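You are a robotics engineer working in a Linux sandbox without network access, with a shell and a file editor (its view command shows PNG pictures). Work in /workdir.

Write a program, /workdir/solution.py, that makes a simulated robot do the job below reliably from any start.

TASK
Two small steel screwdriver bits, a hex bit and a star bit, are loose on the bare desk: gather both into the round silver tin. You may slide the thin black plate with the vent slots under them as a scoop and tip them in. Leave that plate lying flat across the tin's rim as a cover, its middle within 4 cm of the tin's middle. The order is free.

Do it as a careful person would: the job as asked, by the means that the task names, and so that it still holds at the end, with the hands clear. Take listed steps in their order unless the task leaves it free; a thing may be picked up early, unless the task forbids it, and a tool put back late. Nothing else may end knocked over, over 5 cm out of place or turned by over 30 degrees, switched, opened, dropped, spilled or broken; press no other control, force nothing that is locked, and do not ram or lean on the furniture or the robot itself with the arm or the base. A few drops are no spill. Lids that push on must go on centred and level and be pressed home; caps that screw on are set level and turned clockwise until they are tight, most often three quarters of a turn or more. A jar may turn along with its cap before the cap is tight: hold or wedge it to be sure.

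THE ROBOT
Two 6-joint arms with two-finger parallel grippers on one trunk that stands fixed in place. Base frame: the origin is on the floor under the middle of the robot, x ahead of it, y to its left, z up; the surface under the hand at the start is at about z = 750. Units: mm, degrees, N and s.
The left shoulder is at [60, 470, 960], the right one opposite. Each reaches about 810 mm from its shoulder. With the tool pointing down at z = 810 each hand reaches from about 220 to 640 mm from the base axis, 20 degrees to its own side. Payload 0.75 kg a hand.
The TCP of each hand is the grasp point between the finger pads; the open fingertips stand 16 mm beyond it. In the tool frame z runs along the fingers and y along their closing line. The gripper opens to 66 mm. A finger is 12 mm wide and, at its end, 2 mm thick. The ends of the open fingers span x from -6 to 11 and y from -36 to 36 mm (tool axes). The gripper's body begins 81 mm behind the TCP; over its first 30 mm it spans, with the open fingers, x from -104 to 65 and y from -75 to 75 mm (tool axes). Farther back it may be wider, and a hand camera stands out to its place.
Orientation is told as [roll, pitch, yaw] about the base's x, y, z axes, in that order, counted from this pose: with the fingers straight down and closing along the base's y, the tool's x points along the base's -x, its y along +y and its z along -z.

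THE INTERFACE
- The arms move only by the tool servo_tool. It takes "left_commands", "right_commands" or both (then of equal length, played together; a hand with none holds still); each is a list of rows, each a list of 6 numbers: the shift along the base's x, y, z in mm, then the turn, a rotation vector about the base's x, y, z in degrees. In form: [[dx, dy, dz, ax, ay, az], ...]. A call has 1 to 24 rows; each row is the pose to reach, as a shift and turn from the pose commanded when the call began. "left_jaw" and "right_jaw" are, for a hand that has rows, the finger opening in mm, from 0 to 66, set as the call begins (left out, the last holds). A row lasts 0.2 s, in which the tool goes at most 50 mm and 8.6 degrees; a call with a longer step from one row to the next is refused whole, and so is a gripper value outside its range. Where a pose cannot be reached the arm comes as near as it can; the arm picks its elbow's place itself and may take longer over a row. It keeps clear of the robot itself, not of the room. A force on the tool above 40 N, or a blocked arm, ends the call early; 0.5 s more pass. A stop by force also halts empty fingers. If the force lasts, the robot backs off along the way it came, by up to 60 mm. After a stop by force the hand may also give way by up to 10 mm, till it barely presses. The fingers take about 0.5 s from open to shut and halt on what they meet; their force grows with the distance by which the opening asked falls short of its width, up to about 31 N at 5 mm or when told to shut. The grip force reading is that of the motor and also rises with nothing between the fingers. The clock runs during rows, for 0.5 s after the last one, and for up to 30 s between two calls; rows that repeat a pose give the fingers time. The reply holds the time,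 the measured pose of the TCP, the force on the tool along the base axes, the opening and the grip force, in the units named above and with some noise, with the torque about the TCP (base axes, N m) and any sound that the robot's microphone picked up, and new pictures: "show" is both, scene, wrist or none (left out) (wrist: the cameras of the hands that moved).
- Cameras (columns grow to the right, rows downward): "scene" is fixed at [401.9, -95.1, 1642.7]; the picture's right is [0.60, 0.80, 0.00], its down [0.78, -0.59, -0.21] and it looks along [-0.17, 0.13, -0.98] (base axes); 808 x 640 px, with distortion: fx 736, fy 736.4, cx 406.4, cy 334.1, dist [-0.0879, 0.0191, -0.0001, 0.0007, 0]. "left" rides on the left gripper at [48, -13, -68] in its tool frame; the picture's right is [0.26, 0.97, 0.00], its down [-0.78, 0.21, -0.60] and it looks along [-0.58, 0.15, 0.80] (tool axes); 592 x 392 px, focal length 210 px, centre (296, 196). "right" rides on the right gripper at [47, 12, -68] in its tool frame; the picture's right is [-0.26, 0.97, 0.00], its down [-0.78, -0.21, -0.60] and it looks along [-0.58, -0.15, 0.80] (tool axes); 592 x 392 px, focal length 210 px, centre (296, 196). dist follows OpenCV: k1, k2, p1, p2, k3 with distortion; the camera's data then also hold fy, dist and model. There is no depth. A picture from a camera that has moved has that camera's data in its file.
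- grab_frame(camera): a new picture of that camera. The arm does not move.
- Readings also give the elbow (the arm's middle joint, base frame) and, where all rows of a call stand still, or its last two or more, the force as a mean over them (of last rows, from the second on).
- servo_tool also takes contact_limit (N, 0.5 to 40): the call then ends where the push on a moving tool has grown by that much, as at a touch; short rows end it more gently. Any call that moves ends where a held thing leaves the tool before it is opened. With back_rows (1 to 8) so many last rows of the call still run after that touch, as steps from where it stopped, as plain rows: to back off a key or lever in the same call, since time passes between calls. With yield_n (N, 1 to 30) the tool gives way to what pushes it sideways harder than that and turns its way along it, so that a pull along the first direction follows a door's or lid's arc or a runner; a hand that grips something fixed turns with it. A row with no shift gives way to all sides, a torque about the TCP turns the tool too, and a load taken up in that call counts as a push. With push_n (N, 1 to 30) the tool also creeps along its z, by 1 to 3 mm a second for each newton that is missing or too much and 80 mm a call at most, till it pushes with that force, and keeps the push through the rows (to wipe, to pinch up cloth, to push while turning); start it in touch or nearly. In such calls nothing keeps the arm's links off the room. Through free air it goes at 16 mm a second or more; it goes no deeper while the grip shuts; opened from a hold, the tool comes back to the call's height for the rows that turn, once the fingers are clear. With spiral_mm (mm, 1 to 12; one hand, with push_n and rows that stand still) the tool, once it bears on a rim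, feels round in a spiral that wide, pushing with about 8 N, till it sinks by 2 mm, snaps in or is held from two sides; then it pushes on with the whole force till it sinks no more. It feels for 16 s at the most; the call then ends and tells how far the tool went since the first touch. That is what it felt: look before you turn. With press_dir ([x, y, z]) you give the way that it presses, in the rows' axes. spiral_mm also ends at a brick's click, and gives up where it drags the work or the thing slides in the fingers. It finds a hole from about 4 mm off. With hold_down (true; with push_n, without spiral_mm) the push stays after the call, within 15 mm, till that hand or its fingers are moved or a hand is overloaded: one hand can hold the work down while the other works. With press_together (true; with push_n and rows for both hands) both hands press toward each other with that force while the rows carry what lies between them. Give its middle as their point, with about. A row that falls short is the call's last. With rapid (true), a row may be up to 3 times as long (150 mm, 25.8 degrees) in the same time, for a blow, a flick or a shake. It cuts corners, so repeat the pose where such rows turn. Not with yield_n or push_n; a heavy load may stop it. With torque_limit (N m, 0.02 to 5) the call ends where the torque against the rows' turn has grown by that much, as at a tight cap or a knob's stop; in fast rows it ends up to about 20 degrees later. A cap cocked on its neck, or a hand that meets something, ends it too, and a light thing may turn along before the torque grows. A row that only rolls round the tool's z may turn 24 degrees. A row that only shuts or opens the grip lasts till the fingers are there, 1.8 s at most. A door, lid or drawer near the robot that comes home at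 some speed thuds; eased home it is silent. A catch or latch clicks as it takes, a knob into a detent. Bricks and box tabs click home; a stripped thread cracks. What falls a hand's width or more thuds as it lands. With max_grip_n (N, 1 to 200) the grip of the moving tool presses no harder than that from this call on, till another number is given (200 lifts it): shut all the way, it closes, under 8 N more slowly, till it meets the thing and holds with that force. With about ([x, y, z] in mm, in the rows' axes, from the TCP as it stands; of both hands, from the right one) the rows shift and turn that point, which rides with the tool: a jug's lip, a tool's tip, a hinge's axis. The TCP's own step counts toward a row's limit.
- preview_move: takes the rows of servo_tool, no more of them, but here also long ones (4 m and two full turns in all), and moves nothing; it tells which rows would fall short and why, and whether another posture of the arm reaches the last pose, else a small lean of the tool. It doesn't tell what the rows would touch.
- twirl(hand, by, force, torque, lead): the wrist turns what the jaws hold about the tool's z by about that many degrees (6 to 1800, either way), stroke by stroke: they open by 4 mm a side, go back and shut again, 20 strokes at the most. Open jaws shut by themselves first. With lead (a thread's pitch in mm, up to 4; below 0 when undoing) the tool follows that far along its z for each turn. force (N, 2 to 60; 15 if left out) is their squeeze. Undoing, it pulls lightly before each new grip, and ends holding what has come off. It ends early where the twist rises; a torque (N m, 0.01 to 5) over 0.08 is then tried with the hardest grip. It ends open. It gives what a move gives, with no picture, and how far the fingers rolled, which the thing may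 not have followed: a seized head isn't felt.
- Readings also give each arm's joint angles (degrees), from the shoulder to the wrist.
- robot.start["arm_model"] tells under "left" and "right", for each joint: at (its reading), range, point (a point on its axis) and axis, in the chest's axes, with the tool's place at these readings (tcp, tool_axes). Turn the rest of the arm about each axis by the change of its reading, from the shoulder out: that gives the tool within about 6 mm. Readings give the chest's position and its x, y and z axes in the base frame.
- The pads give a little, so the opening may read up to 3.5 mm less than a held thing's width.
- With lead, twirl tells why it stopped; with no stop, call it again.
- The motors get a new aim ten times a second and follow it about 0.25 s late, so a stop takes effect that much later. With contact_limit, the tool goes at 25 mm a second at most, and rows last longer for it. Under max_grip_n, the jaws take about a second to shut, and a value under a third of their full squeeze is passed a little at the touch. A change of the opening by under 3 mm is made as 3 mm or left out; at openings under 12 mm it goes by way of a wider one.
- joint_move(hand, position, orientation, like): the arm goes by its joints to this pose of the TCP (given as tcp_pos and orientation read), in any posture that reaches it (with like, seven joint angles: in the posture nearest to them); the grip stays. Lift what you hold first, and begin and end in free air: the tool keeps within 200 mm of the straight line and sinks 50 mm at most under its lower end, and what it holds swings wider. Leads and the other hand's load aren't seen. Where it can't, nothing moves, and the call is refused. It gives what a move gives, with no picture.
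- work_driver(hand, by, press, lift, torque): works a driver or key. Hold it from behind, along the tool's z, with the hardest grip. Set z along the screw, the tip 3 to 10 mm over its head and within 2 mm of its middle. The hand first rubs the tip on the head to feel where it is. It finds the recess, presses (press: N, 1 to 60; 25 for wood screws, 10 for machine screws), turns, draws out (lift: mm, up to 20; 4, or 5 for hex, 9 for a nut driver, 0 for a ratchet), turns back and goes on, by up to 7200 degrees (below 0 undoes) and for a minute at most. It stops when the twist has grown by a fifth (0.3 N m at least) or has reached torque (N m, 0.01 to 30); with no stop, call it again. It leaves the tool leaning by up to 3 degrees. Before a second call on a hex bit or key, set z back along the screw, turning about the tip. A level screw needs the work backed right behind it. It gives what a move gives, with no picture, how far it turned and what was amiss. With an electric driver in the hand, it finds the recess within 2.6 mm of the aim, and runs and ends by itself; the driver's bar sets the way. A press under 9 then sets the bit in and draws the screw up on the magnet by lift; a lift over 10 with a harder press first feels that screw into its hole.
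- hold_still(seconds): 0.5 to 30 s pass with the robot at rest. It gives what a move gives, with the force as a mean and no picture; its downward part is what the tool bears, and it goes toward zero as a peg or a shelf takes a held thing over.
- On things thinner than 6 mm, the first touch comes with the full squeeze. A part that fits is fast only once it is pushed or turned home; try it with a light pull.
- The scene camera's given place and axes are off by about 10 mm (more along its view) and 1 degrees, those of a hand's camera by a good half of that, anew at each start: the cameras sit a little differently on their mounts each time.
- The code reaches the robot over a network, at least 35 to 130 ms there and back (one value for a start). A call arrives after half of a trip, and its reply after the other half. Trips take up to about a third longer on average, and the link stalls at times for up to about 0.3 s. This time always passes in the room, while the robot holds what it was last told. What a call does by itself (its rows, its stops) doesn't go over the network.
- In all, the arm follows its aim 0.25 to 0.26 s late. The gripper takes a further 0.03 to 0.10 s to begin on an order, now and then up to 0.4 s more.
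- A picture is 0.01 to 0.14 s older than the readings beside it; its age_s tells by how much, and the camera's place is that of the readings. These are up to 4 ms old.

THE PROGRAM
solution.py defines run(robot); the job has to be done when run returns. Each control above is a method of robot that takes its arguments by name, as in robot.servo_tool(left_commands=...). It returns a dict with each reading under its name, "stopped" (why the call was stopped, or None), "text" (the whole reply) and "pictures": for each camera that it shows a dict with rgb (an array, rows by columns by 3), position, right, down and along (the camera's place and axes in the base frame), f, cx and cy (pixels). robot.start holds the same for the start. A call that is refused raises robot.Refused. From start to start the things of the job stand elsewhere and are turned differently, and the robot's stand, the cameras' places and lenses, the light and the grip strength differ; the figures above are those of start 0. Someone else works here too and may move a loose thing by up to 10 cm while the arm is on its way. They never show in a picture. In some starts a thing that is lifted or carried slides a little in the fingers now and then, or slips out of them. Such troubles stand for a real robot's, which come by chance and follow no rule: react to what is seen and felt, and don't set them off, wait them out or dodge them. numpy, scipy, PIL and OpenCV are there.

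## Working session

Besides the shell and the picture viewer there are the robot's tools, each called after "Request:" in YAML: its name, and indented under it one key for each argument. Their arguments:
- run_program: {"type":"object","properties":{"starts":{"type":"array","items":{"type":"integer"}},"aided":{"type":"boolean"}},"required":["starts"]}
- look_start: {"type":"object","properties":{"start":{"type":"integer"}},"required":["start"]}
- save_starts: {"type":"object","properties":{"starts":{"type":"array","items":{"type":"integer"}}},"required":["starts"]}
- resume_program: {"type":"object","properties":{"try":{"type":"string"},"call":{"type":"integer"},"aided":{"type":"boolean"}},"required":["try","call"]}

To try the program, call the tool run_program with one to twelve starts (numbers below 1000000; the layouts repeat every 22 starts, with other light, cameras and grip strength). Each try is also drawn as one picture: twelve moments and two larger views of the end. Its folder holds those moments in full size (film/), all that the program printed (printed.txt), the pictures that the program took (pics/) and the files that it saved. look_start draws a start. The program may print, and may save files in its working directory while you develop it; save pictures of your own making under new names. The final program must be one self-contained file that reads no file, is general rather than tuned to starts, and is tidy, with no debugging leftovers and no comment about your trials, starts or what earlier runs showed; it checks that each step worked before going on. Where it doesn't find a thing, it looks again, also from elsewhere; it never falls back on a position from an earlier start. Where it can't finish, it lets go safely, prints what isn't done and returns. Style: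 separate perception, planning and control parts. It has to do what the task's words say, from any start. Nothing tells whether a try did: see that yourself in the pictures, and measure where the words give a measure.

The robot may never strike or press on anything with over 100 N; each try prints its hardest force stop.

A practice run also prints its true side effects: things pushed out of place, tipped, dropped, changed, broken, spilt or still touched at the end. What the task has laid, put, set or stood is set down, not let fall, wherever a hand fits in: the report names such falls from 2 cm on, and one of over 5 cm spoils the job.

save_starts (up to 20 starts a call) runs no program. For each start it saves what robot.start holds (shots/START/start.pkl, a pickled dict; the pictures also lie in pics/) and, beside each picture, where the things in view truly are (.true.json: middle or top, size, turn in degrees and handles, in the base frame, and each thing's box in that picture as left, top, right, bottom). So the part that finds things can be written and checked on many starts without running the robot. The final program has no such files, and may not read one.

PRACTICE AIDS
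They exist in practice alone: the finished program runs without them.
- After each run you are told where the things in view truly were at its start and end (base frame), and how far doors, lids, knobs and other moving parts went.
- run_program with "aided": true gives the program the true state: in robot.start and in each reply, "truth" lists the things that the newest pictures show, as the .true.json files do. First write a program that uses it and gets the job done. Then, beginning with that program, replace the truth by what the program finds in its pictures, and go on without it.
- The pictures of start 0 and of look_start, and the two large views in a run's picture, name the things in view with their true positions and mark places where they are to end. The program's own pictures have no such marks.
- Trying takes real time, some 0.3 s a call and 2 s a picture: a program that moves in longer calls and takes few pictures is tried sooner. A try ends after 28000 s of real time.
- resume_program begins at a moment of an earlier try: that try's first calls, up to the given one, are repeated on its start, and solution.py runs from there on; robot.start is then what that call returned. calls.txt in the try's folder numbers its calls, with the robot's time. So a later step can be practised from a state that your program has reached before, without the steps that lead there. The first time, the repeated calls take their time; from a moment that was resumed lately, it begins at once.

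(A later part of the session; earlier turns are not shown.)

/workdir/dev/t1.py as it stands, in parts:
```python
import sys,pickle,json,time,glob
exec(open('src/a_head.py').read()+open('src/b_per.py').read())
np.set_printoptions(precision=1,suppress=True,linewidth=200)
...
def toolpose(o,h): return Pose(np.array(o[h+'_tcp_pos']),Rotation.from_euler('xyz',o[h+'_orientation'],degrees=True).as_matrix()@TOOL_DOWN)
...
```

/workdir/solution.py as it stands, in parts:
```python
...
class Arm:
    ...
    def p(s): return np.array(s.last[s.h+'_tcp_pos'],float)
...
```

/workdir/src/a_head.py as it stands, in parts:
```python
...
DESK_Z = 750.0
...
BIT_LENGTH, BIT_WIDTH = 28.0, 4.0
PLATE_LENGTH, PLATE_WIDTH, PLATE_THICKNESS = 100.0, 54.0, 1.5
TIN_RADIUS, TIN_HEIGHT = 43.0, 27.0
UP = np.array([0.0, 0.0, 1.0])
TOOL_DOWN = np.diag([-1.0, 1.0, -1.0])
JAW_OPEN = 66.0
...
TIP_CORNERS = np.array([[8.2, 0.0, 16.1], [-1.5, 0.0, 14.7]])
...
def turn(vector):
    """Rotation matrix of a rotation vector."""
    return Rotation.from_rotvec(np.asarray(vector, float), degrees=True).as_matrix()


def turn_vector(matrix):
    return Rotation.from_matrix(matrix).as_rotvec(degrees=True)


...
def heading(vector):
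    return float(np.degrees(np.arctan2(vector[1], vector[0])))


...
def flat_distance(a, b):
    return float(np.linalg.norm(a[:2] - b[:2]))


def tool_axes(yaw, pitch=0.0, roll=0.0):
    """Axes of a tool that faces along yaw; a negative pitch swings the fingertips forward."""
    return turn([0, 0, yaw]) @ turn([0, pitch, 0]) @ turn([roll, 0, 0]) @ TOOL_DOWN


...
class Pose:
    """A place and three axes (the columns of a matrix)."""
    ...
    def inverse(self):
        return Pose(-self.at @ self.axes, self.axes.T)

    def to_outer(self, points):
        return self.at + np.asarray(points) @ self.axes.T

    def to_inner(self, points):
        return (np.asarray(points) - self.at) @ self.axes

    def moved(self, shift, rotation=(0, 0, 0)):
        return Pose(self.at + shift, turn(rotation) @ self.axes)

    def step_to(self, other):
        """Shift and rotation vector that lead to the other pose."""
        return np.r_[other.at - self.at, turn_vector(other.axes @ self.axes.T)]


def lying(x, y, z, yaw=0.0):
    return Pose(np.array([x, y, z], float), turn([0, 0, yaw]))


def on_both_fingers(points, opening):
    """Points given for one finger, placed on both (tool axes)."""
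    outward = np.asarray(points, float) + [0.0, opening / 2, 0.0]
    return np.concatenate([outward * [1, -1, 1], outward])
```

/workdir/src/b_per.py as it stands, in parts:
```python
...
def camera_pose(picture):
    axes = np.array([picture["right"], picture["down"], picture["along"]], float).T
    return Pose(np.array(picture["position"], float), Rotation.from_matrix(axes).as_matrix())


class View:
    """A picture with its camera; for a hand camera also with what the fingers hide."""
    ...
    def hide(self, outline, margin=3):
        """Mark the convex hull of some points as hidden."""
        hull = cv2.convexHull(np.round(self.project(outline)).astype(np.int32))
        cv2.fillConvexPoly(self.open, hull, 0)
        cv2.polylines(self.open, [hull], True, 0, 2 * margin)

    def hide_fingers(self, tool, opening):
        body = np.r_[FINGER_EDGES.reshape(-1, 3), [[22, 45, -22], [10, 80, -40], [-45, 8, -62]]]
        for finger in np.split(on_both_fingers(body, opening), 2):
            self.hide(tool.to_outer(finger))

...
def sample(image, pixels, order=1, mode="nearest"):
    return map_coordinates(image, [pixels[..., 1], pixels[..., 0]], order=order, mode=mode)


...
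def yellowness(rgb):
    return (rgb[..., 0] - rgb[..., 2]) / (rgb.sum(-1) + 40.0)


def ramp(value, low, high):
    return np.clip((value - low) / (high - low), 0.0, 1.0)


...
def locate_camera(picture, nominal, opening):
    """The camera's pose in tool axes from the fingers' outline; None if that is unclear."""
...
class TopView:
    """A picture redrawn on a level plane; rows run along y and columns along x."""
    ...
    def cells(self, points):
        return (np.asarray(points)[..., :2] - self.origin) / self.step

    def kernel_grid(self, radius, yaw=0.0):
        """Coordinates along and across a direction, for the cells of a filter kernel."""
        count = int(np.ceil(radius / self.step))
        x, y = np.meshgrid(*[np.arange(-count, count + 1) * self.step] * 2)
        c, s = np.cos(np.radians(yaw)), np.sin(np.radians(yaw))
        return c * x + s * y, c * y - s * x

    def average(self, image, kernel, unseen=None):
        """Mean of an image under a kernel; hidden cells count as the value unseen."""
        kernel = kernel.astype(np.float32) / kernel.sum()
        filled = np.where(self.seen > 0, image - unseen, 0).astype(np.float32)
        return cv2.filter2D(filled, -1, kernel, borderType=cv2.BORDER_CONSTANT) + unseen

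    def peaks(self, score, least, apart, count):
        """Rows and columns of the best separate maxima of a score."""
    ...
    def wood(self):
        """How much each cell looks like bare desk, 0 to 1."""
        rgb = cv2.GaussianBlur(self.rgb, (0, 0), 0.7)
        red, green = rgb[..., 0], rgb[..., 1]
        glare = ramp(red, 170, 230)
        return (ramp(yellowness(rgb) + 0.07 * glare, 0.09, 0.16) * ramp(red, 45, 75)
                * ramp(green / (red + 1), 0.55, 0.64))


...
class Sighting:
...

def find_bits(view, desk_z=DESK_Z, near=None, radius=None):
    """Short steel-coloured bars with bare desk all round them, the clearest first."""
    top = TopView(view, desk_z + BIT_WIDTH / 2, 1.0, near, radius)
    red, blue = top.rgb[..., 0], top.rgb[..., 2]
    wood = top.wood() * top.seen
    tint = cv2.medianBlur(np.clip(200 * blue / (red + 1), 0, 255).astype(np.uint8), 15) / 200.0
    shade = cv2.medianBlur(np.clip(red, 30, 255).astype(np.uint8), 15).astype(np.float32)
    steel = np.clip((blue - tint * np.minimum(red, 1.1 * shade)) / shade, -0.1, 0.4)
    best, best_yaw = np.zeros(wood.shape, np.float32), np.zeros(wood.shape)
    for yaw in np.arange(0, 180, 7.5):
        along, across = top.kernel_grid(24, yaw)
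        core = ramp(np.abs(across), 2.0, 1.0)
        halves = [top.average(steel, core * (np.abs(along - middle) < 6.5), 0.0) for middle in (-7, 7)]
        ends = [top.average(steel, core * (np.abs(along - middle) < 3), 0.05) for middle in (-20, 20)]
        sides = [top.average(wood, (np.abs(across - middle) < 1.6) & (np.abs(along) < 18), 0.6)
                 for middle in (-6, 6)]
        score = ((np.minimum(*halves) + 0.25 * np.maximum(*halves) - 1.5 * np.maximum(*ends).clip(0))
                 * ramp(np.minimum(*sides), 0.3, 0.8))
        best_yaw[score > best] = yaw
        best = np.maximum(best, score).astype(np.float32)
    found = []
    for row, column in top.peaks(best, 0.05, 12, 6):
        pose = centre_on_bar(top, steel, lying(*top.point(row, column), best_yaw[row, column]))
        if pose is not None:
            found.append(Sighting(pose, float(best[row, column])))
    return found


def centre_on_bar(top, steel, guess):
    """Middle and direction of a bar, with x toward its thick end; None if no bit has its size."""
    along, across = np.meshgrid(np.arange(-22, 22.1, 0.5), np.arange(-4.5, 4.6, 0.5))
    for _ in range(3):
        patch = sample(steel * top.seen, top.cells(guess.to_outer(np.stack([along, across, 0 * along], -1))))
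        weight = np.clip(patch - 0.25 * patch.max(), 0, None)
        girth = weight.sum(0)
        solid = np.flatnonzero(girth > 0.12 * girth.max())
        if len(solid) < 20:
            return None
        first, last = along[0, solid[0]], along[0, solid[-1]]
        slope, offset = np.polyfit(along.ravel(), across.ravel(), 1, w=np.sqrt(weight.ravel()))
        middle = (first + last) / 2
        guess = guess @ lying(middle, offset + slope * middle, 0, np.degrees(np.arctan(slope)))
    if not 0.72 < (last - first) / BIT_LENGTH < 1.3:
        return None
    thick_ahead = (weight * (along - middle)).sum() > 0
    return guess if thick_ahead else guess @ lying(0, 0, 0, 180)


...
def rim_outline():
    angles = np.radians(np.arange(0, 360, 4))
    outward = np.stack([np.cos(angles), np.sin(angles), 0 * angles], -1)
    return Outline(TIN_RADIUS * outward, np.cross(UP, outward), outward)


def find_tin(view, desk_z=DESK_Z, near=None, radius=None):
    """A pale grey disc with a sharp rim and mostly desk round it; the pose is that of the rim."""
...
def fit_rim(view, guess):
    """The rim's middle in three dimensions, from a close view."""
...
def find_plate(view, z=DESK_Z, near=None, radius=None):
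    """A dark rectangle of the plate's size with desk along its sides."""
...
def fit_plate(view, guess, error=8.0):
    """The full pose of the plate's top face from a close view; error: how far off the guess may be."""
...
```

View /tmp/m.png

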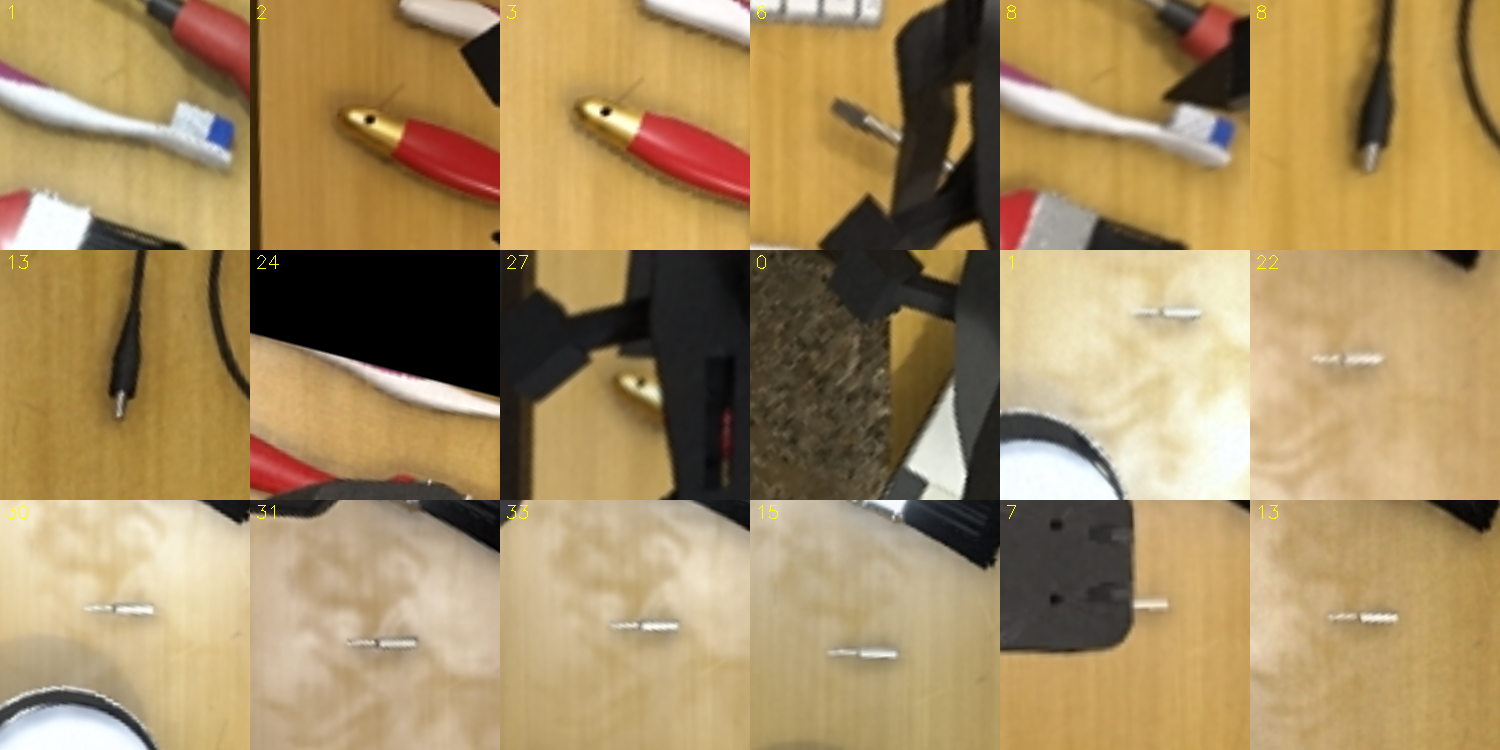

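```bash
cd /workdir; cat > dev/lag.py <<'E'
import sys; sys.path.insert(0,'dev')
from t1 import *
np.set_printoptions(precision=2,suppress=True,linewidth=200,formatter={'float':lambda x:f'{x:6.2f}'})
st=pickle.load(open('shots/0/start.pkl','rb'));m=st['arm_model']['left']
def jac(q):
    T=Pose(np.zeros(3),np.eye(3));ax=[];pt=[]
    for j in [0,1,3,4,5,6]:
        a=np.array(m['axis'][j]);p=np.array(m['point'][j]);ax.append(T.axes@a);pt.append(T.to_outer(p))
        R=turn(a*(q[j]-m['at'][j]));T=T@Pose(p-R@p,R)
    tcp=T.to_outer(m['tcp'])
    return np.array([np.r_[np.radians(np.cross(a,tcp-p)),a] for a,p in zip(ax,pt)]).T,tcp+[0,0,960]
L=pickle.load(open(sys.argv[1]+'/log.pkl','rb'));q0=np.array(st['left_joint angles'])
for i,o in enumerate(L[:int(sys.argv[2])]):
    if o['tag']=='look':continue
    q=np.array(o['left_joint angles']);J,tcp=jac(q);P=toolpose(o,'left')
    lag=np.linalg.solve(J,P.step_to(Pose(o['cp'],o['cR'])))
    print(f"{i:2d} {o['tag']:5s}",'dq',np.delete(q-q0,2),'lag',lag);q0=q
E
python3 dev/lag.py runs/005_start0 42
```

```text
 0       dq [  6.00  13.40  14.70   1.30 -28.70 -84.60] lag [  0.70   0.65   0.66  -1.46  -1.46   1.23]
 2       dq [  1.70   3.00   0.70  -2.80  -4.10   1.20] lag [  0.72   0.85   0.31  -1.76  -1.53   1.69]
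 3 fix   dq [  0.60   1.00   0.40  -1.70  -1.60   1.40] lag [  0.79   0.76   0.34  -2.00  -1.50   2.23]
 4 fix   dq [  0.00   0.00   0.10   0.00  -0.10   0.00] lag [  0.81   0.61   0.29  -2.15  -1.41   2.59]
 6       dq [ -0.40   0.10   0.00   1.90   0.00  -1.90] lag [  0.43   0.89  -0.43  -1.72  -0.60   1.91]
 7 fix   dq [  0.10   0.90  -0.10  -1.60   0.00   1.70] lag [  0.79   0.88  -0.89  -1.92  -0.95   2.17]
 8 down  dq [  0.00   0.30   0.00   0.00  -0.20   0.00] lag [  0.77   0.85  -0.85  -1.92  -0.95   2.16]
 9 down  dq [  0.00   0.30  -0.10   0.00  -0.30   0.00] lag [  0.76   0.80  -0.80  -1.93  -0.97   2.17]
10 down  dq [  0.00   0.00   0.00  -0.10  -0.20   0.10] lag [  0.75   0.98  -0.63  -2.03  -1.09   2.23]
11 close dq [  0.10  -0.10  -0.10  -0.20   0.00   0.10] lag [  0.66   1.11  -0.56  -1.75  -1.23   2.06]
13 lift  dq [  0.00  -1.20  -0.20   0.00   3.60   0.00] lag [  0.63  -1.41  -0.61  -1.42  -0.67   1.59]
15 lower dq [  0.00   1.20  -0.10   0.00  -3.20   0.10] lag [  0.63   0.88  -0.29  -1.64  -1.22   1.86]
16 open  dq [  0.10   0.20   0.00  -0.10  -0.20   0.10] lag [  0.60   0.66  -0.27  -1.55  -1.08   1.77]
17 lift  dq [  0.00  -1.60  -0.10   0.00   3.70  -0.10] lag [  0.59  -1.47  -0.46  -1.35  -0.83   1.51]
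19       dq [ -8.40  -9.00  15.50  31.60 -16.80 -30.70] lag [  0.50  -1.27   0.52  -1.23  -2.24   1.39]
21       dq [  1.60   1.60   0.60   0.00  -4.80  -1.60] lag [  0.78   0.65   0.49  -1.30  -2.22   1.42]
22 fix   dq [  0.80   0.60   0.60  -1.20  -2.40   1.50] lag [  0.79   0.79   0.40  -1.73  -2.07   1.81]
23 fix   dq [  0.10   0.10   0.10  -0.20  -0.20   0.20] lag [  0.70   0.80   0.23  -1.92  -1.76   1.89]
25       dq [ -0.60   0.50  -0.10   2.40   1.50  -2.80] lag [  0.50   0.85  -0.50  -1.14  -1.73   1.45]
26 fix   dq [  0.20   1.00  -0.50  -0.60  -1.80   0.80] lag [  0.76   0.83  -0.51  -1.85  -1.63   2.23]
27 down  dq [  0.00   0.20   0.00   0.10  -0.20  -0.10] lag [  0.77   0.92  -0.47  -1.70  -1.73   1.98]
28 down  dq [  0.00   0.20  -0.10   0.20  -0.20  -0.20] lag [  0.72   0.95  -0.47  -1.66  -1.74   1.90]
29 down  dq [  0.00   0.20   0.00   0.20  -0.20  -0.20] lag [  0.72   1.08  -0.41  -1.45  -1.88   1.58]
30 down  dq [  0.00   0.00   0.00   0.30  -0.10  -0.10] lag [  0.75   1.37  -0.47  -1.55  -1.90   1.53]
31 close dq [  0.00   0.10  -0.10   0.00  -0.20   0.00] lag [  0.78   1.31  -0.35  -1.44  -1.88   1.46]
33 lift  dq [  0.10  -1.80  -0.10  -3.80   3.70   4.20] lag [  0.67  -1.35  -0.18  -1.48  -1.51   1.57]
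35 lower dq [  0.00   1.80  -0.10   3.30  -3.30  -3.70] lag [  0.71   1.03  -0.12  -1.21  -2.05   1.20]
36 open  dq [  0.00   0.00   0.00  -0.10   0.00   0.10] lag [  0.70   1.00  -0.14  -1.26  -2.00   1.25]
37 lift  dq [  0.10  -2.20   0.00  -3.60   3.60   4.00] lag [  0.59  -1.21  -0.15  -1.32  -1.60   1.51]
39       dq [ -1.50  -2.60   0.40   1.60   2.00  -0.40] lag [  0.36  -1.29   0.54  -0.80  -1.56   0.92]
41       dq [  1.40   1.40   0.70   0.50  -3.70  -1.90] lag [  0.82   0.93   0.23  -1.53  -2.33   1.58]
```

```bash
cd /workdir; python3 - <<'E'
s=open('src/b_per.py').read()
a=s.index('def find_bits'); b=s.index('def centre_on_bar')
s=s[:a]+'''def find_bits(view, desk_z=DESK_Z, near=None, radius=None):
    """Short steel-coloured bars with bare desk all round them, the clearest first."""
    top = TopView(view, desk_z + BIT_WIDTH / 2, 1.0, near, radius)
    ground = cv2.medianBlur(top.filled().astype(np.uint8), 21).astype(np.float32)
    gain = (top.rgb[..., 0] + 1) / (ground[..., 0] + 1)
    steel = (top.rgb[..., 2] - ground[..., 2] * np.minimum(gain, 1.1)) / (ground[..., 0] + 10)
    bare = (ramp(np.abs(yellowness(top.rgb) - yellowness(ground)), 0.10, 0.05)
            * ramp(gain, 0.4, 0.6) * ramp(top.rgb[..., 1] / (top.rgb[..., 0] + 1), 0.55, 0.64)
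            * ramp(yellowness(ground), 0.03, 0.06) * ramp(ground[..., 0], 45, 70))
    steel = np.clip(steel, -0.1, 0.4) * ramp(gain, 0.45, 0.7)
    best, best_yaw = np.zeros(gain.shape, np.float32), np.zeros(gain.shape)
    for yaw in np.arange(0, 180, 10.0):
        along, across = top.kernel_grid(24, yaw)
        core = ramp(np.abs(across), 2.2, 1.0)
        halves = [top.average(steel, core * (np.abs(along - s * 7) < 6.5), 0.0) for s in (-1, 1)]
        bands = [(np.abs(along - s * 20) < 2.5) & (np.abs(across) < 3) for s in (-1, 1)]
        bands += [(np.abs(across - s * 6) < 1.6) & (np.abs(along) < 18) for s in (-1, 1)]
        around = np.min([top.average(bare, band, 0.6) for band in bands], axis=0)
        score = (np.minimum(*halves) + 0.25 * np.maximum(*halves)) * ramp(around, 0.45, 0.85)
        best_yaw[score > best] = yaw
        best = np.maximum(best, score).astype(np.float32)
    found = []
    for row, column in top.peaks(best, 0.06, 8, 12):
        pose = centre_on_bar(top, steel, lying(*top.point(row, column), best_yaw[row, column]))
        if pose is not None and all(flat_distance(pose.at, other.pose.at) > 6 for other in found):
            found.append(Sighting(pose, float(best[row, column])))
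    return found


'''+s[b:]
s=s.replace('''    def kernel_grid(''','''    def filled(self):
        """The picture with hidden cells filled in from the seen ones near them."""
        near = cv2.blur(self.rgb * self.seen[..., None], (25, 25))
        near /= cv2.blur(self.seen, (25, 25))[..., None] + 1e-6
        return np.where(self.seen[..., None] > 0, self.rgb, near.clip(0, 255))

    def kernel_grid(''')
s=s.replace('''        glare = ramp(red, 170, 230)
        return (ramp(yellowness(rgb) + 0.07 * glare, 0.09, 0.16)''','''        glare = ramp(red, 110, 200)
        return (ramp(yellowness(rgb) + 0.06 * glare, 0.10, 0.16)''')
open('src/b_per.py','w').write(s)
E
cat > src/c_plan.py <<'E'
# ======================================================================================
# Planning
# ======================================================================================

MOST_STRETCH = 0.945     # share of its full span to which an arm is stretched
CARRY_HEIGHT = 38.0      # just over the rim, so that nothing can fall far
# Lowest corners of the gripper's body and of its camera (tool axes).
BODY_CORNERS = np.array([[x, y, -81.0] for x in (-104, 65) for y in (-75, 75)] + [[60.0, 0.0, -58.0]])


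class Kinematics:
    """One arm's joints, from the robot's arm model."""

    def __init__(self, model, chest):
        self.movable = [j for j, axis in enumerate(model["axis"]) if any(axis)]
        self.rest = np.array(model["at"])[self.movable]
        self.points = chest.to_outer(np.array(model["point"])[self.movable])
        self.axes = np.array(model["axis"])[self.movable] @ chest.axes.T
        self.tcp = chest.to_outer(model["tcp"])
        self.shoulder, elbow, wrist = self.points[[1, 2, 4]]
        self.span = np.linalg.norm(elbow - self.shoulder) + np.linalg.norm(wrist - elbow)
        self.hand_length = np.linalg.norm(self.tcp - wrist)

    def jacobian(self, joints):
        """Shift and turn of the tool for one degree of each joint."""
        frame, axes, points = lying(0, 0, 0), [], []
        for axis, point, angle in zip(self.axes, self.points, joints - self.rest):
            axes.append(frame.axes @ axis)
            points.append(frame.to_outer(point))
            rotation = turn(axis * angle)
            frame = frame @ Pose(point - rotation @ point, rotation)
        levers = frame.to_outer(self.tcp) - np.array(points)
        return np.c_[np.radians(np.cross(axes, levers)), axes].T

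    def stretch(self, tool):
        return np.linalg.norm(tool.at - self.hand_length * tool.axes[:, 2] - self.shoulder) / self.span

    def outward(self, point):
        """The heading from the shoulder to a point."""
        return heading(point - self.shoulder)

    def facing(self, thing):
        """The thing's pose, turned end for end if need be so that x points away from the shoulder."""
        away = thing.axes[:2, 0] @ (thing.at - self.shoulder)[:2] >= 0
        return thing if away else thing @ lying(0, 0, 0, 180)


def tips_at(point, axes, depth=BIT_WIDTH):
    """The tool pose that has the middle of the fingertips' lowest few millimetres at a point."""
    corners = TIP_CORNERS @ axes.T
    lowest = corners[:, 2].min()
    weights = np.clip(depth - (corners[:, 2] - lowest), 0.3, None)
    return Pose(point - np.r_[np.average(corners[:, :2], 0, weights), lowest], axes)


def tips_height(tool, opening=0.0):
    """Height of the lowest corner of each fingertip."""
    return tool.to_outer(on_both_fingers(TIP_CORNERS, opening))[:, 2].reshape(2, 2).min(1)


class Surroundings:
    """What stands near a thing, as seen in one view."""

    def __init__(self, view, thing, size, tin):
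        self.top = top = TopView(view, thing.at[2], 1.0, thing.at, 90)
        self.tin = tin
        taken = ((top.wood() < 0.3) & (top.seen > 0)).astype(np.uint8)
        corners = np.array([[x, y, 0] for x in (-1, 1) for y in (-1, 1)]) * np.r_[np.add(size, 6) / 2, 0]
        known = [thing.to_outer(corners)]
        if tin is not None:
            rim = tin.at + 1.1 * rim_outline().points
            rays = rim - view.pose.at
            known.append(view.pose.at + rays * (top.z - view.pose.at[2]) / rays[:, 2:])
        for outline in known:
            cv2.fillConvexPoly(taken, cv2.convexHull(np.round(top.cells(outline)).astype(np.int32)), 0)
        taken = cv2.morphologyEx(taken, cv2.MORPH_OPEN, np.ones((3, 3)))
        self.free = np.minimum(cv2.distanceTransform(1 - taken, cv2.DIST_L2, 3), 50)

    def clearance(self, tool, opening):
        """The least gap between the fingers and anything near them."""
        shell = [[x, y, 16 - h] for h in range(0, 45, 4)
                 for x in (-1.5 - 0.36 * h, 3.0, 8.2 + 0.2 * h) for y in (0.0, 2.2 + 0.43 * h)]
        points = tool.to_outer(on_both_fingers(shell, opening))
        points = points[points[:, 2] < self.top.z + TIN_HEIGHT + 4]
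        gap = sample(self.free, self.top.cells(points)).min() - 1
        if self.tin is not None:
            gap = min(gap, np.linalg.norm(points[:, :2] - self.tin.at[:2], axis=1).min() - TIN_RADIUS)
        return gap


@dataclass
class BitGrasp:
    pitch: float
    roll: float
    opening: float
    cost: float = 0.0

    def pose(self, kinematics, bit, desk_z):
        """The tool on the bit's thick half, with the lower fingertip on the desk."""
        axes = tool_axes(heading(kinematics.facing(bit).axes[:, 0]), self.pitch, self.roll)
        tool = tips_at(np.r_[bit.to_outer([5.0, 0, 0])[:2], desk_z], axes)
        return tool.moved(UP * (desk_z - tips_height(tool, self.opening).min()))


def plan_bit_grasp(kinematics, bit, desk_z, surroundings=None):
    """The most upright, widest grasp that is in reach and keeps clear of the bit's neighbours."""
    options = []
    for pitch, roll, opening in product((4, -6, -16, -26, 14), (0, 7, -7, 14, -14, 21, -21), (24, 18, 13)):
        grasp = BitGrasp(pitch, roll, opening)
        tool = grasp.pose(kinematics, bit, desk_z)
        stretch = max(kinematics.stretch(tool), kinematics.stretch(tool.moved(60 * UP)))
        if stretch > MOST_STRETCH or tool.to_outer(BODY_CORNERS)[:, 2].min() < desk_z + 40:
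            continue
        gap = surroundings.clearance(tool, opening) if surroundings else np.inf
        grasp.cost = (0.15 * abs(pitch - 4) + 0.3 * abs(roll) + 0.3 * (24 - opening)
                      + 2.0 * max(0.0, 6 - gap) + 3.0 * stretch)
        options.append(grasp)
    return min(options, key=lambda grasp: grasp.cost, default=None)


def plan_tin_visit(kinematics, tin, axes):
    """Tool axes that reach into the tin: the given ones if they do, else the most upright."""
    yaw = kinematics.outward(tin.at)
    for option in [axes] + [tool_axes(yaw, pitch) for pitch in range(0, -41, -5)]:
        tool = tips_at(tin.at - 25 * UP, option)
        if max(kinematics.stretch(tool), kinematics.stretch(tool.moved(50 * UP))) < MOST_STRETCH:
            return option
    return None


def plate_grip(pitch):
    """The tool's pose in the plate's frame: fingertips level with its underside, across its middle."""
    return tips_at(-PLATE_THICKNESS * UP, tool_axes(0, pitch), PLATE_THICKNESS)


def reaches_plate(kinematics, plate, grip, spare=0.0):
    tool = kinematics.facing(plate) @ grip
    return max(kinematics.stretch(tool), kinematics.stretch(tool.moved(50 * UP))) < MOST_STRETCH - spare


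def plate_laid_at(kinematics, point):
    """The plate lying flat on a point, lengthwise away from the shoulder."""
    return lying(*(point + PLATE_THICKNESS * UP), kinematics.outward(point))


def plan_plate_pitch(kinematics, plate, goal):
    """The least lean of the tool with which the arm reaches both the plate and its goal."""
    for spare, pitch in product((0.02, 0.0), (-10, -15, -20, -25, -30, -35)):
        if all(reaches_plate(kinematics, pose, plate_grip(pitch), spare)
               for pose in (plate, plate_laid_at(kinematics, goal))):
            return pitch
    return None


E
cat > src/d_ctl.py <<'E'
# ======================================================================================
# Control
# ======================================================================================

# Half the band (degrees) that each joint's command crosses before friction lets the joint follow.
JOINT_PLAY = np.array([0.13, 0.95, 0.42, 0.28, 0.35, 0.3])
MOST_ROWS = 22


class StepFailed(Exception):
    """A step did not work; the job looks at the desk again and goes on from what it sees."""


class Arm:
    """Moves one arm and looks through its camera. Poses are in the frame of its readings."""

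    def __init__(self, robot, side):
        self.robot, self.side = robot, side
        start = robot.start
        chest = Pose(np.array(start["chest position"]), np.array(start["chest axes"]).T)
        self.kinematics = Kinematics(start["arm_model"][side], chest)
        self.play = np.zeros(6)          # where each joint's command stands in its band, -1 to 1
        self.desk_z = DESK_Z             # the desk's height as this arm reads it
        self.read(start)
        self.nominal_mount = self.pose.inverse() @ camera_pose(start["pictures"][side])
        self.mounts = []
        self.calibrate(start["pictures"][side])

    def read(self, reply):
        axes = Rotation.from_euler("xyz", reply[f"{self.side}_orientation"], degrees=True).as_matrix()
        self.pose = Pose(np.array(reply[f"{self.side}_tcp_pos"], float), axes @ TOOL_DOWN)
        self.joints = np.array(reply[f"{self.side}_joint angles"])[self.kinematics.movable]
        self.opening = reply[f"{self.side}_gripper_width"]
        self.grip_force = reply[f"{self.side}_grip_force"]
        self.lift_force = reply[f"{self.side}_wrist_force"][2]

    # ---- Seeing

    def calibrate(self, picture):
        mount = locate_camera(picture, self.nominal_mount, self.opening)
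        if mount is not None:
            self.mounts.append(self.nominal_mount.step_to(mount))

    def look(self):
        picture = self.robot.grab_frame(camera=self.side)["pictures"][self.side]
        if self.opening > JAW_OPEN - 2 and len(self.mounts) < 5:
            self.calibrate(picture)
        change = np.median(self.mounts, axis=0) if self.mounts else np.zeros(6)
        view = View(picture, self.pose @ self.nominal_mount.moved(change[:3], change[3:]))
        view.hide_fingers(self.pose, self.opening)
        return view

    # ---- Moving

    def send(self, rows, jaw=None):
        order = {f"{self.side}_commands": np.round(rows, 3).tolist()}
        if jaw is not None:
            order[f"{self.side}_jaw"] = float(jaw)
        reply = self.robot.servo_tool(**order)
        self.read(reply)
        if reply["stopped"]:
            self.play[:] = 0
            raise StepFailed(f"the {self.side} arm {reply['stopped']}")

    def move(self, target, pace=22.0, jaw=None):
        """Go straight to a pose; each joint's command leads by its friction band."""
        step = self.pose.step_to(target)
        count = int(np.ceil(max(np.linalg.norm(step[:3]) / pace, np.linalg.norm(step[3:]) / 4.5, 1)))
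        if count > MOST_ROWS:
            self.move(self.pose.moved(step[:3] / 2, step[3:] / 2), pace, jaw)
            return self.move(target, pace)
        joints, play, rows = self.joints.copy(), self.play.copy(), []
        jacobian = self.kinematics.jacobian(joints)
        first_lead = jacobian @ (JOINT_PLAY * play)
        for row in range(1, count + 1):
            advance = np.linalg.solve(jacobian, step / count)
            joints += advance
            play = np.clip(play + advance / (0.03 + 0.2 * JOINT_PLAY * (JOINT_PLAY < 0.4)), -1, 1)
            jacobian = self.kinematics.jacobian(joints)
            lead, done = jacobian @ (JOINT_PLAY * play), step * row / count
            rotation = turn(lead[3:]) @ turn(done[3:]) @ turn(-first_lead[3:])
            rows.append(np.r_[done[:3] + lead[:3] - first_lead[:3], turn_vector(rotation)])
        short = np.abs(joints - self.joints) < 2.0
        self.send(rows + rows[-1:], jaw)
        missed = np.linalg.solve(jacobian, self.pose.step_to(target))
        self.play = np.clip(play + short * missed / JOINT_PLAY, -1, 1)

    def settle(self, target, within=1.5, degrees=1.0, **options):
        """Move to a pose and correct till the readings agree with it."""
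        for _ in range(4):
            self.move(target, **options)
            step = self.pose.step_to(target)
            if np.linalg.norm(step[:3]) < within and np.linalg.norm(step[3:]) < degrees:
                return
        if np.linalg.norm(step[:3]) > 15:
            raise StepFailed(f"the {self.side} arm does not reach its goal")

    def carry(self, target):
        """Go level to a pose in short legs, so that the height is kept."""
        start, step = self.pose, self.pose.step_to(target)
        legs = int(np.ceil(max(np.linalg.norm(step[:3]) / 60, np.linalg.norm(step[3:]) / 25, 1)))
        for leg in range(1, legs):
            self.move(start.moved(step[:3] * leg / legs, step[3:] * leg / legs), pace=15)
        self.settle(target, within=2.0, pace=15)

    def rise(self, height, pace=10.0):
        """Go straight up till the fingertips are this high over the desk."""
        lack = self.desk_z + height - tips_height(self.pose, self.opening).min()
        if lack > 1:
            self.settle(self.pose.moved(lack * UP), within=4.0, degrees=3.0, pace=pace)

    def touch_down(self, target, beyond):
        """Sink along the vertical through a pose till something holds the hand up; False if nothing does."""
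        shortfalls, forces = [], [self.lift_force]
        while self.pose.at[2] > target.at[2] - beyond:
            height = self.pose.at[2] - 1.5
            self.move(Pose(np.r_[target.at[:2], height], target.axes))
            shortfalls.append(self.pose.at[2] - height)
            forces.append(self.lift_force)
            if sum(shortfalls[-3:]) > 2.4 and shortfalls[-1] > 0.9 and forces[-1] > min(forces[-5:]) + 2.5:
                return True
            if len(shortfalls) > 40:
                break
        return False

    def set_jaw(self, opening):
        self.send(np.zeros((4, 6)), opening)

    def park(self):
        """Go up and aside, out of the scene camera's view of the work."""
        shoulder = self.kinematics.shoulder
        target = Pose(np.array([shoulder[0] + 170, 0.83 * shoulder[1], DESK_Z + 270]), tool_axes(0))
        if np.linalg.norm(target.at - self.pose.at) > 30:
            self.rise(70)
            self.move(target, jaw=JAW_OPEN)

    def approach(self, target):
        """Come from the parking place, or from anywhere above the things, to a pose over the desk."""
        if flat_distance(self.pose.at, target.at) > 60:
            self.rise(70)
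            self.move(target.moved(40 * UP), jaw=JAW_OPEN)
        self.settle(target, within=3.0, degrees=2.0, jaw=JAW_OPEN)


E
cat > src/e_job.py <<'E'
# ======================================================================================
# The job
# ======================================================================================

def note(*words):
    pass


class Job:
    def __init__(self, robot):
        self.robot = robot
        self.arms = [Arm(robot, side) for side in ("left", "right")]

    def scene(self):
        return View(self.robot.grab_frame(camera="scene")["pictures"]["scene"])

    def survey(self):
        for arm in self.arms:
            arm.park()
        view = self.scene()
        return find_bits(view), find_tin(view), find_plate(view)

    def pick_bit(self, arm, bit):
        kin = arm.kinematics
        grasp = plan_bit_grasp(kin, bit, arm.desk_z)
        arm.approach(grasp.pose(kin, bit, arm.desk_z).moved(55 * UP))
        for height, radius in ((22, 45), (11, 20), (None, 15)):
            view = arm.look()
            found = find_bits(view, arm.desk_z, bit.at, radius + 25)
            note("bits", [(b.pose.at - bit.at, round(heading(b.pose.axes[:, 0])), round(b.score, 2)) for b in found])
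            if not found:
                raise StepFailed("the bit is not where it was seen")
            bit = found[0].pose
            if radius == 45:
                tin = find_tin(view, arm.desk_z, bit.at, 130)
                fit = tin and fit_rim(view, tin.pose)
                note("tin", tin and (tin.pose.at, tin.score), fit and (fit.pose.at, fit.matched.sum(), fit.seen.sum()))
                near = Surroundings(view, bit, (BIT_LENGTH, BIT_WIDTH), fit and fit.pose)
                grasp = plan_bit_grasp(kin, bit, arm.desk_z, near)
                note(grasp, near.clearance(grasp.pose(kin, bit, arm.desk_z), grasp.opening))
            target = grasp.pose(kin, bit, arm.desk_z)
            if height:
                arm.settle(target.moved(height * UP), jaw=grasp.opening, pace=12)
        if not arm.touch_down(target, 15):
            raise StepFailed("the desk is not felt")
        arm.desk_z = tips_height(arm.pose, arm.opening).min()
        found = find_bits(arm.look(), arm.desk_z, bit.at, 40)
        note("desk", arm.desk_z, [arm.pose.to_inner(b.pose.at) for b in found])
        arm.set_jaw(0)
        arm.rise(CARRY_HEIGHT)
        arm.look()

    def drop_bit(self, arm, tin):
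        axes = plan_tin_visit(arm.kinematics, tin, arm.pose.axes)
        rim = lying(*tin.at[:2], arm.desk_z + TIN_HEIGHT)
        for _ in range(2):
            arm.carry(tips_at(np.r_[rim.at[:2], arm.desk_z + CARRY_HEIGHT], axes))
            view = arm.look()
            tin = find_tin(view, arm.desk_z, rim.at, 130)
            fit = tin and fit_rim(view, tin.pose)
            note("tin", tin and (tin.pose.at, tin.score), fit and (fit.pose.at, fit.matched.sum(), fit.seen.sum()))
            rim = fit.pose
        arm.settle(tips_at(rim.at + (9 - TIN_HEIGHT) * UP, axes), pace=8)
        arm.look()
        arm.set_jaw(16)
        arm.rise(60)
        arm.set_jaw(66)
        arm.look()

    def cover(self, arm, plate, tin):
        kin = arm.kinematics
        grip = plate_grip(plan_plate_pitch(kin, plate, tin.at))
        plate = kin.facing(plate)
        arm.approach((plate @ grip).moved(55 * UP))
        view = arm.look()
        found = find_plate(view, arm.desk_z, plate.at, 120)
        plate = kin.facing(found.pose)

        def measure(view, plate, error):
            fit = fit_plate(view, plate, error)
            rel = fit.pose.inverse() @ arm.pose
            note("plate", fit.pose.at, turn_vector(fit.pose.axes @ lying(0, 0, 0, -90).axes.T), fit.matched.sum(), fit.seen.sum(),
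                 "tips", tips_height(rel, arm.opening) + PLATE_THICKNESS, "off", grip.step_to(rel))
            return fit.pose
        plate = measure(view, plate, 8)
        for height in (20, 6):
            arm.settle((plate @ grip).moved(height * UP), within=1.0, degrees=0.4, pace=12)
            plate = measure(arm.look(), plate, 4)
        arm.touch_down(plate @ grip, 5)
        plate = measure(arm.look(), plate, 3)
        arm.desk_z = tips_height(arm.pose, arm.opening).min()
        arm.set_jaw(PLATE_WIDTH - 7)
        plate = measure(arm.look(), plate, 4)
        held = arm.pose.inverse() @ plate
        arm.rise(CARRY_HEIGHT)
        held = arm.pose.inverse() @ measure(arm.look(), arm.pose @ held, 4)
        rim = lying(*tin.at[:2], arm.desk_z + TIN_HEIGHT)
        corners = np.array([[x, y, 0] for x in (-52, 52) for y in (-28, 28)])
        for back in (60, 0, 0):
            goal = plate_laid_at(kin, np.r_[rim.at[:2], arm.desk_z + CARRY_HEIGHT])
            arm.carry(goal @ lying(-back, 0, 0) @ held.inverse())
            view = arm.look()
            held = arm.pose.inverse() @ measure(view, arm.pose @ held, 4)
            view.hide((arm.pose @ held).to_outer(corners))
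            tin = find_tin(view, arm.desk_z, rim.at, 130)
            fit = fit_rim(view, tin.pose if tin and back else rim)
            note("tin", tin and (tin.pose.at, tin.score), fit and (fit.pose.at, fit.matched.sum(), fit.seen.sum()))
            rim = fit.pose if fit else rim
        arm.touch_down(plate_laid_at(kin, rim.at) @ held.inverse(), 8)
        measure(arm.look(), arm.pose @ held, 4)
        arm.set_jaw(62)
        arm.rise(80)
        arm.look()

    def run(self):
        bits, tin, plate = self.survey()
        note([(b.pose.at, b.score) for b in bits], tin.pose.at, plate.pose.at)
        for bit in bits[:2]:
            plans = [(plan_bit_grasp(arm.kinematics, bit.pose, arm.desk_z), arm) for arm in self.arms]
            arm = min((p for p in plans if p[0]), key=lambda p: p[0].cost)[1]
            self.pick_bit(arm, bit.pose)
            self.drop_bit(arm, tin.pose)
            arm.park()
        bits, tin, plate = self.survey()
        self.cover(self.arms[0], plate.pose, tin.pose)
        self.survey()


def run(robot):
    Job(robot).run()
E
cat > dev/rec.py <<'E'


# ---- development recorder
import pickle as _pickle, traceback as _tb
np.set_printoptions(precision=1, suppress=True, linewidth=200)
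_LOG = []
_OUT = open("trace.txt", "w")
def note(*words):
    print("   #", *words, file=_OUT)
class _Rec:
    def __init__(s, r): s._r = r; s.start = r.start; s.Refused = r.Refused; s.n = 0; _LOG.append(dict(r.start, n=0, kind="start"))
    def __getattr__(s, name):
        def f(**k):
            s.n += 1
            o = getattr(s._r, name)(**k)
            _LOG.append(dict(o, n=s.n, kind=name, args=k))
            if name == "grab_frame": print(f"{s.n:3d} picture {k['camera']}", file=_OUT)
            elif name == "servo_tool":
                h = "left" if "left_commands" in k else "right"; r = k[h + "_commands"]
                print(f"{s.n:3d} {h[0]} t{o['time']:.0f} n{len(r)} d{np.array(r[-1])} p{np.array(o[h+'_tcp_pos'])} o{np.array(o[h+'_orientation'])} Fz{o[h+'_wrist_force'][2]} w{o[h+'_gripper_width']} g{o[h+'_grip_force']} {o['stopped'] or ''} {o.get('sound') or ''}", file=_OUT)
            return o
        return f
_look = Arm.look
def _look2(self, *a, **k):
    v = _look(self, *a, **k); _LOG[-1].update(cam=(v.pose.at, v.pose.axes), tool=(self.pose.at, self.pose.axes), opening=self.opening, desk_z=self.desk_z, side=self.side); return v
Arm.look = _look2
_move = Arm.move
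def _move2(self, target, *a, **k):
    _move(self, target, *a, **k); e = target.step_to(self.pose); _LOG[-1].update(err=e)
    print("        err", e, file=_OUT)
Arm.move = _move2
_run = run
def run(robot):
    try: _run(_Rec(robot))
    finally:
        _OUT.close(); _pickle.dump(_LOG, open("log.pkl", "wb"))
E
cat > build.sh <<'E'
#!/bin/bash
cd /workdir
cat src/a_head.py src/b_per.py src/c_plan.py src/d_ctl.py src/e_job.py > solution.py
[ "$1" = final ] || cat dev/rec.py "$@" >> solution.py
python3 -m py_compile solution.py
E
chmod +x build.sh; ./build.sh; python3 dev/t1.py 0 40 scene | grep -v 'S0.[0-9/-]* H0.[0-9/-]* $\|H0.[0-9/-]* S0.[0-9/-]* $'
```

```text
0 s tin 0.98 23 pl 1.00 25 S0.39/0 H0.36/1 [X0.19 314,337] 
1 s tin 0.64 17 pl 0.46 13 S0.41/1 
2 s tin 0.90 19 pl 1.00 18 S0.40/0 H0.38/1 [X0.21 338,387] [X0.18 426,-358] 
6 s tin 0.90 8 pl 1.00 8 S0.42/1 H0.42/-0 [X0.24 289,-314] [X0.20 310,-63] [X0.19 470,229] 
7 s tin 0.56 9 pl 0.49 164 S0.36/1 
9 s tin 0.53 24 pl 0.94 24 S0.43/-0 H0.39/-0 [X0.12 371,-252] 
12 s tin 0.65 16 pl 1.00 15 S0.40/0 H0.35/1 [X0.14 356,-296] [X0.11 242,237] [X0.10 231,310] 
17 s tin 0.95 1 pl 1.00 4 H0.40/0 S0.39/1 [X0.22 353,382] 
18 s tin 0.83 18 pl 0.99 20 S0.38/-1 H0.33/0 [X0.13 369,-125] 
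20 s tin 0.95 12 pl 1.00 13 H0.45/0 S0.43/1 [X0.13 439,-336] 
22 s tin 0.43 14 pl 0.98 14 S0.32/0 [X0.24 353,-307] H0.20/-0 
23 s tin 0.96 19 pl 1.00 22 S0.36/1 H0.26/1 [X0.22 500,-278] 
24 s tin 0.59 17 pl 0.63 16 S0.43/-0 H0.37/0 [X0.14 313,376] 
26 s tin 0.97 15 pl 1.00 13 S0.42/1 H0.35/2 [X0.17 361,-60] [X0.12 526,287] 
27 s tin 0.98 6 pl 0.97 10 S0.42/2 H0.41/1 [X0.11 635,-206] 
28 s tin 0.97 8 pl 0.93 8 S0.41/1 H0.37/1 [X0.28 296,-233] [X0.21 492,-215] [X0.18 516,-214] [X0.12 636,-156] 
31 s tin 0.35 9 pl 0.97 11 S0.38/-0 
32 s tin 0.97 14 pl 0.58 13 S0.42/1 H0.34/1 [X0.11 625,-200] 
35 s tin 0.66 19 pl 1.00 19 H0.42/1 S0.40/1 [X0.20 383,-328] 
38 s tin 0.80 11 pl 0.53 10 S0.41/0 H0.41/1 [X0.15 562,-260] [X0.15 524,77] 
1.868419885635376 0.7369568347930908
```

Request:
run_program:
  starts: [0]

```text
start 0: the program crashed; ended at 137 s after 115 calls; force stops 0; side effects: open netbook hatch is still touched; picture: runs/006_start0/film.png
truly, at the start (base frame, mm): hex bit middle [446.0, -140.0, 752.0], turned -90.0 degrees; screw tin middle [394.0, -24.0, 764.0], turned 93.0 degrees; star bit middle [416.0, 50.0, 752.0], turned -90.0 degrees; memory cover middle [350.0, 130.0, 751.0], turned -90.0 degrees; stickered netbook right touchpad button middle [459.0, 181.0, 775.0], slid to -0.0 (shut 0.0, open 1.0); stickered netbook left touchpad button middle [452.0, 221.0, 775.0], slid to -0.0 (shut 0.0, open 1.0); stickered netbook lid middle [548.0, 218.0, 782.0], turned to -0.0 degrees (shut 0.0, open 115.0); stickered netbook top cover middle [543.0, 217.0, 765.0], turned -80.0 degrees; stickered netbook middle [555.0, 219.0, 762.0], turned -80.0 degrees; rubber pad middle [381.0, 4.0, 753.0], turned 178.0 degrees; plain netbook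 right touchpad button middle [304.0, 393.0, 775.0], slid to -0.0 (shut 0.0, open 1.0); plain netbook power button middle [478.0, 389.0, 776.0], slid to -0.0 (shut 0.0, open 1.0); dusting brush middle [418.0, -231.0, 756.0], turned 23.0 degrees; toothbrush middle [442.0, -283.0, 756.0], turned 21.0 degrees; plain netbook left touchpad button middle [285.0, 428.0, 775.0], slid to -0.0 (shut 0.0, open 1.0); plain netbook top cover middle [365.0, 449.0, 765.0], turned -61.0 degrees
truly, at the end (base frame, mm): hex bit middle [387.0, -10.0, 754.0], turned 76.0 degrees; screw tin middle [394.0, -24.0, 764.0], turned 93.0 degrees; star bit middle [413.0, 45.0, 752.0], turned -93.0 degrees; memory cover middle [378.0, 16.0, 784.0], turned -54.0 degrees; dusting brush middle [418.0, -231.0, 756.0], turned 23.0 degrees; stickered netbook top cover middle [543.0, 217.0, 765.0], turned -80.0 degrees; stickered netbook middle [555.0, 219.0, 762.0], turned -80.0 degrees; stickered netbook lid middle [548.0, 218.0, 782.0], turned to -0.0 degrees (shut 0.0, open 115.0); toothbrush middle [442.0, -283.0, 756.0], turned 21.0 degrees; long flat screwdriver middle [484.0, -316.0, 763.0], turned 30.0 degrees; charging plug middle [636.0, -210.0, 756.0], turned 8.0 degrees; spare netbook keyboard middle [385.0, -530.0, 752.0], turned -86.0 degrees; wire loop middle [738.0, 92.0, 752.0], turned -90.0 degrees; plain netbook right touchpad button middle [304.0, 393.0, 775.0], slid to -0.0 (shut 0.0, open 1.0); plain netbook power button middle [478.0, 389.0, 776.0], slid to -0.0 (shut 0.0, open 1.0); plain netbook left touchpad button middle [285.0, 428.0, 775.0], slid to -0.0 (shut 0.0, open 1.0)
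truly, parts that move: stickered netbook right touchpad button slides from 0 (shut) to 1 (open) mm: -0 at the start, -0 to -0 on the way, -0 at the end; stickered netbook left touchpad button slides from 0 (shut) to 1 (open) mm: -0 at the start, -0 to -0 on the way, -0 at the end; stickered netbook lid turns from 0 (shut) to 115 (open) degrees: -0 at the start, -0 to -0 on the way, -0 at the end; plain netbook right touchpad button slides from 0 (shut) to 1 (open) mm: -0 at the start, -0 to -0 on the way, -0 at the end; plain netbook power button slides from 0 (shut) to 1 (open) mm: -0 at the start, -0 to -0 on the way, -0 at the end; plain netbook left touchpad button slides from 0 (shut) to 1 (open) mm: -0 at the start, -0 to -0 on the way, -0 at the end; plain netbook lid turns from 0 (shut) to 115 (open) degrees: 134.3 at the start, 134.3 to 134.3 on the way, 134.3 at the end
Traceback (most recent call last):
  File "solution.py", line 948, in run
    try: _run(_Rec(robot))
         ~~~~^^^^^^^^^^^^^
  File "solution.py", line 914, in run
    Job(robot).run()
    ~~~~~~~~~~~~~~^^
  File "solution.py", line 909, in run
    self.cover(self.arms[0], plate.pose, tin.pose)
    ~~~~~~~~~~^^^^^^^^^^^^^^^^^^^^^^^^^^^^^^^^^^^^
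  File "solution.py", line 887, in cover
    held = arm.pose.inverse() @ measure(view, arm.pose @ held, 4)
                                ~~~~~~~^^^^^^^^^^^^^^^^^^^^^^^^^^
  File "solution.py", line 865, in measure
    rel = fit.pose.inverse() @ arm.pose
          ^^^^^^^^
AttributeError: 'NoneType' object has no attribute 'pose'
```

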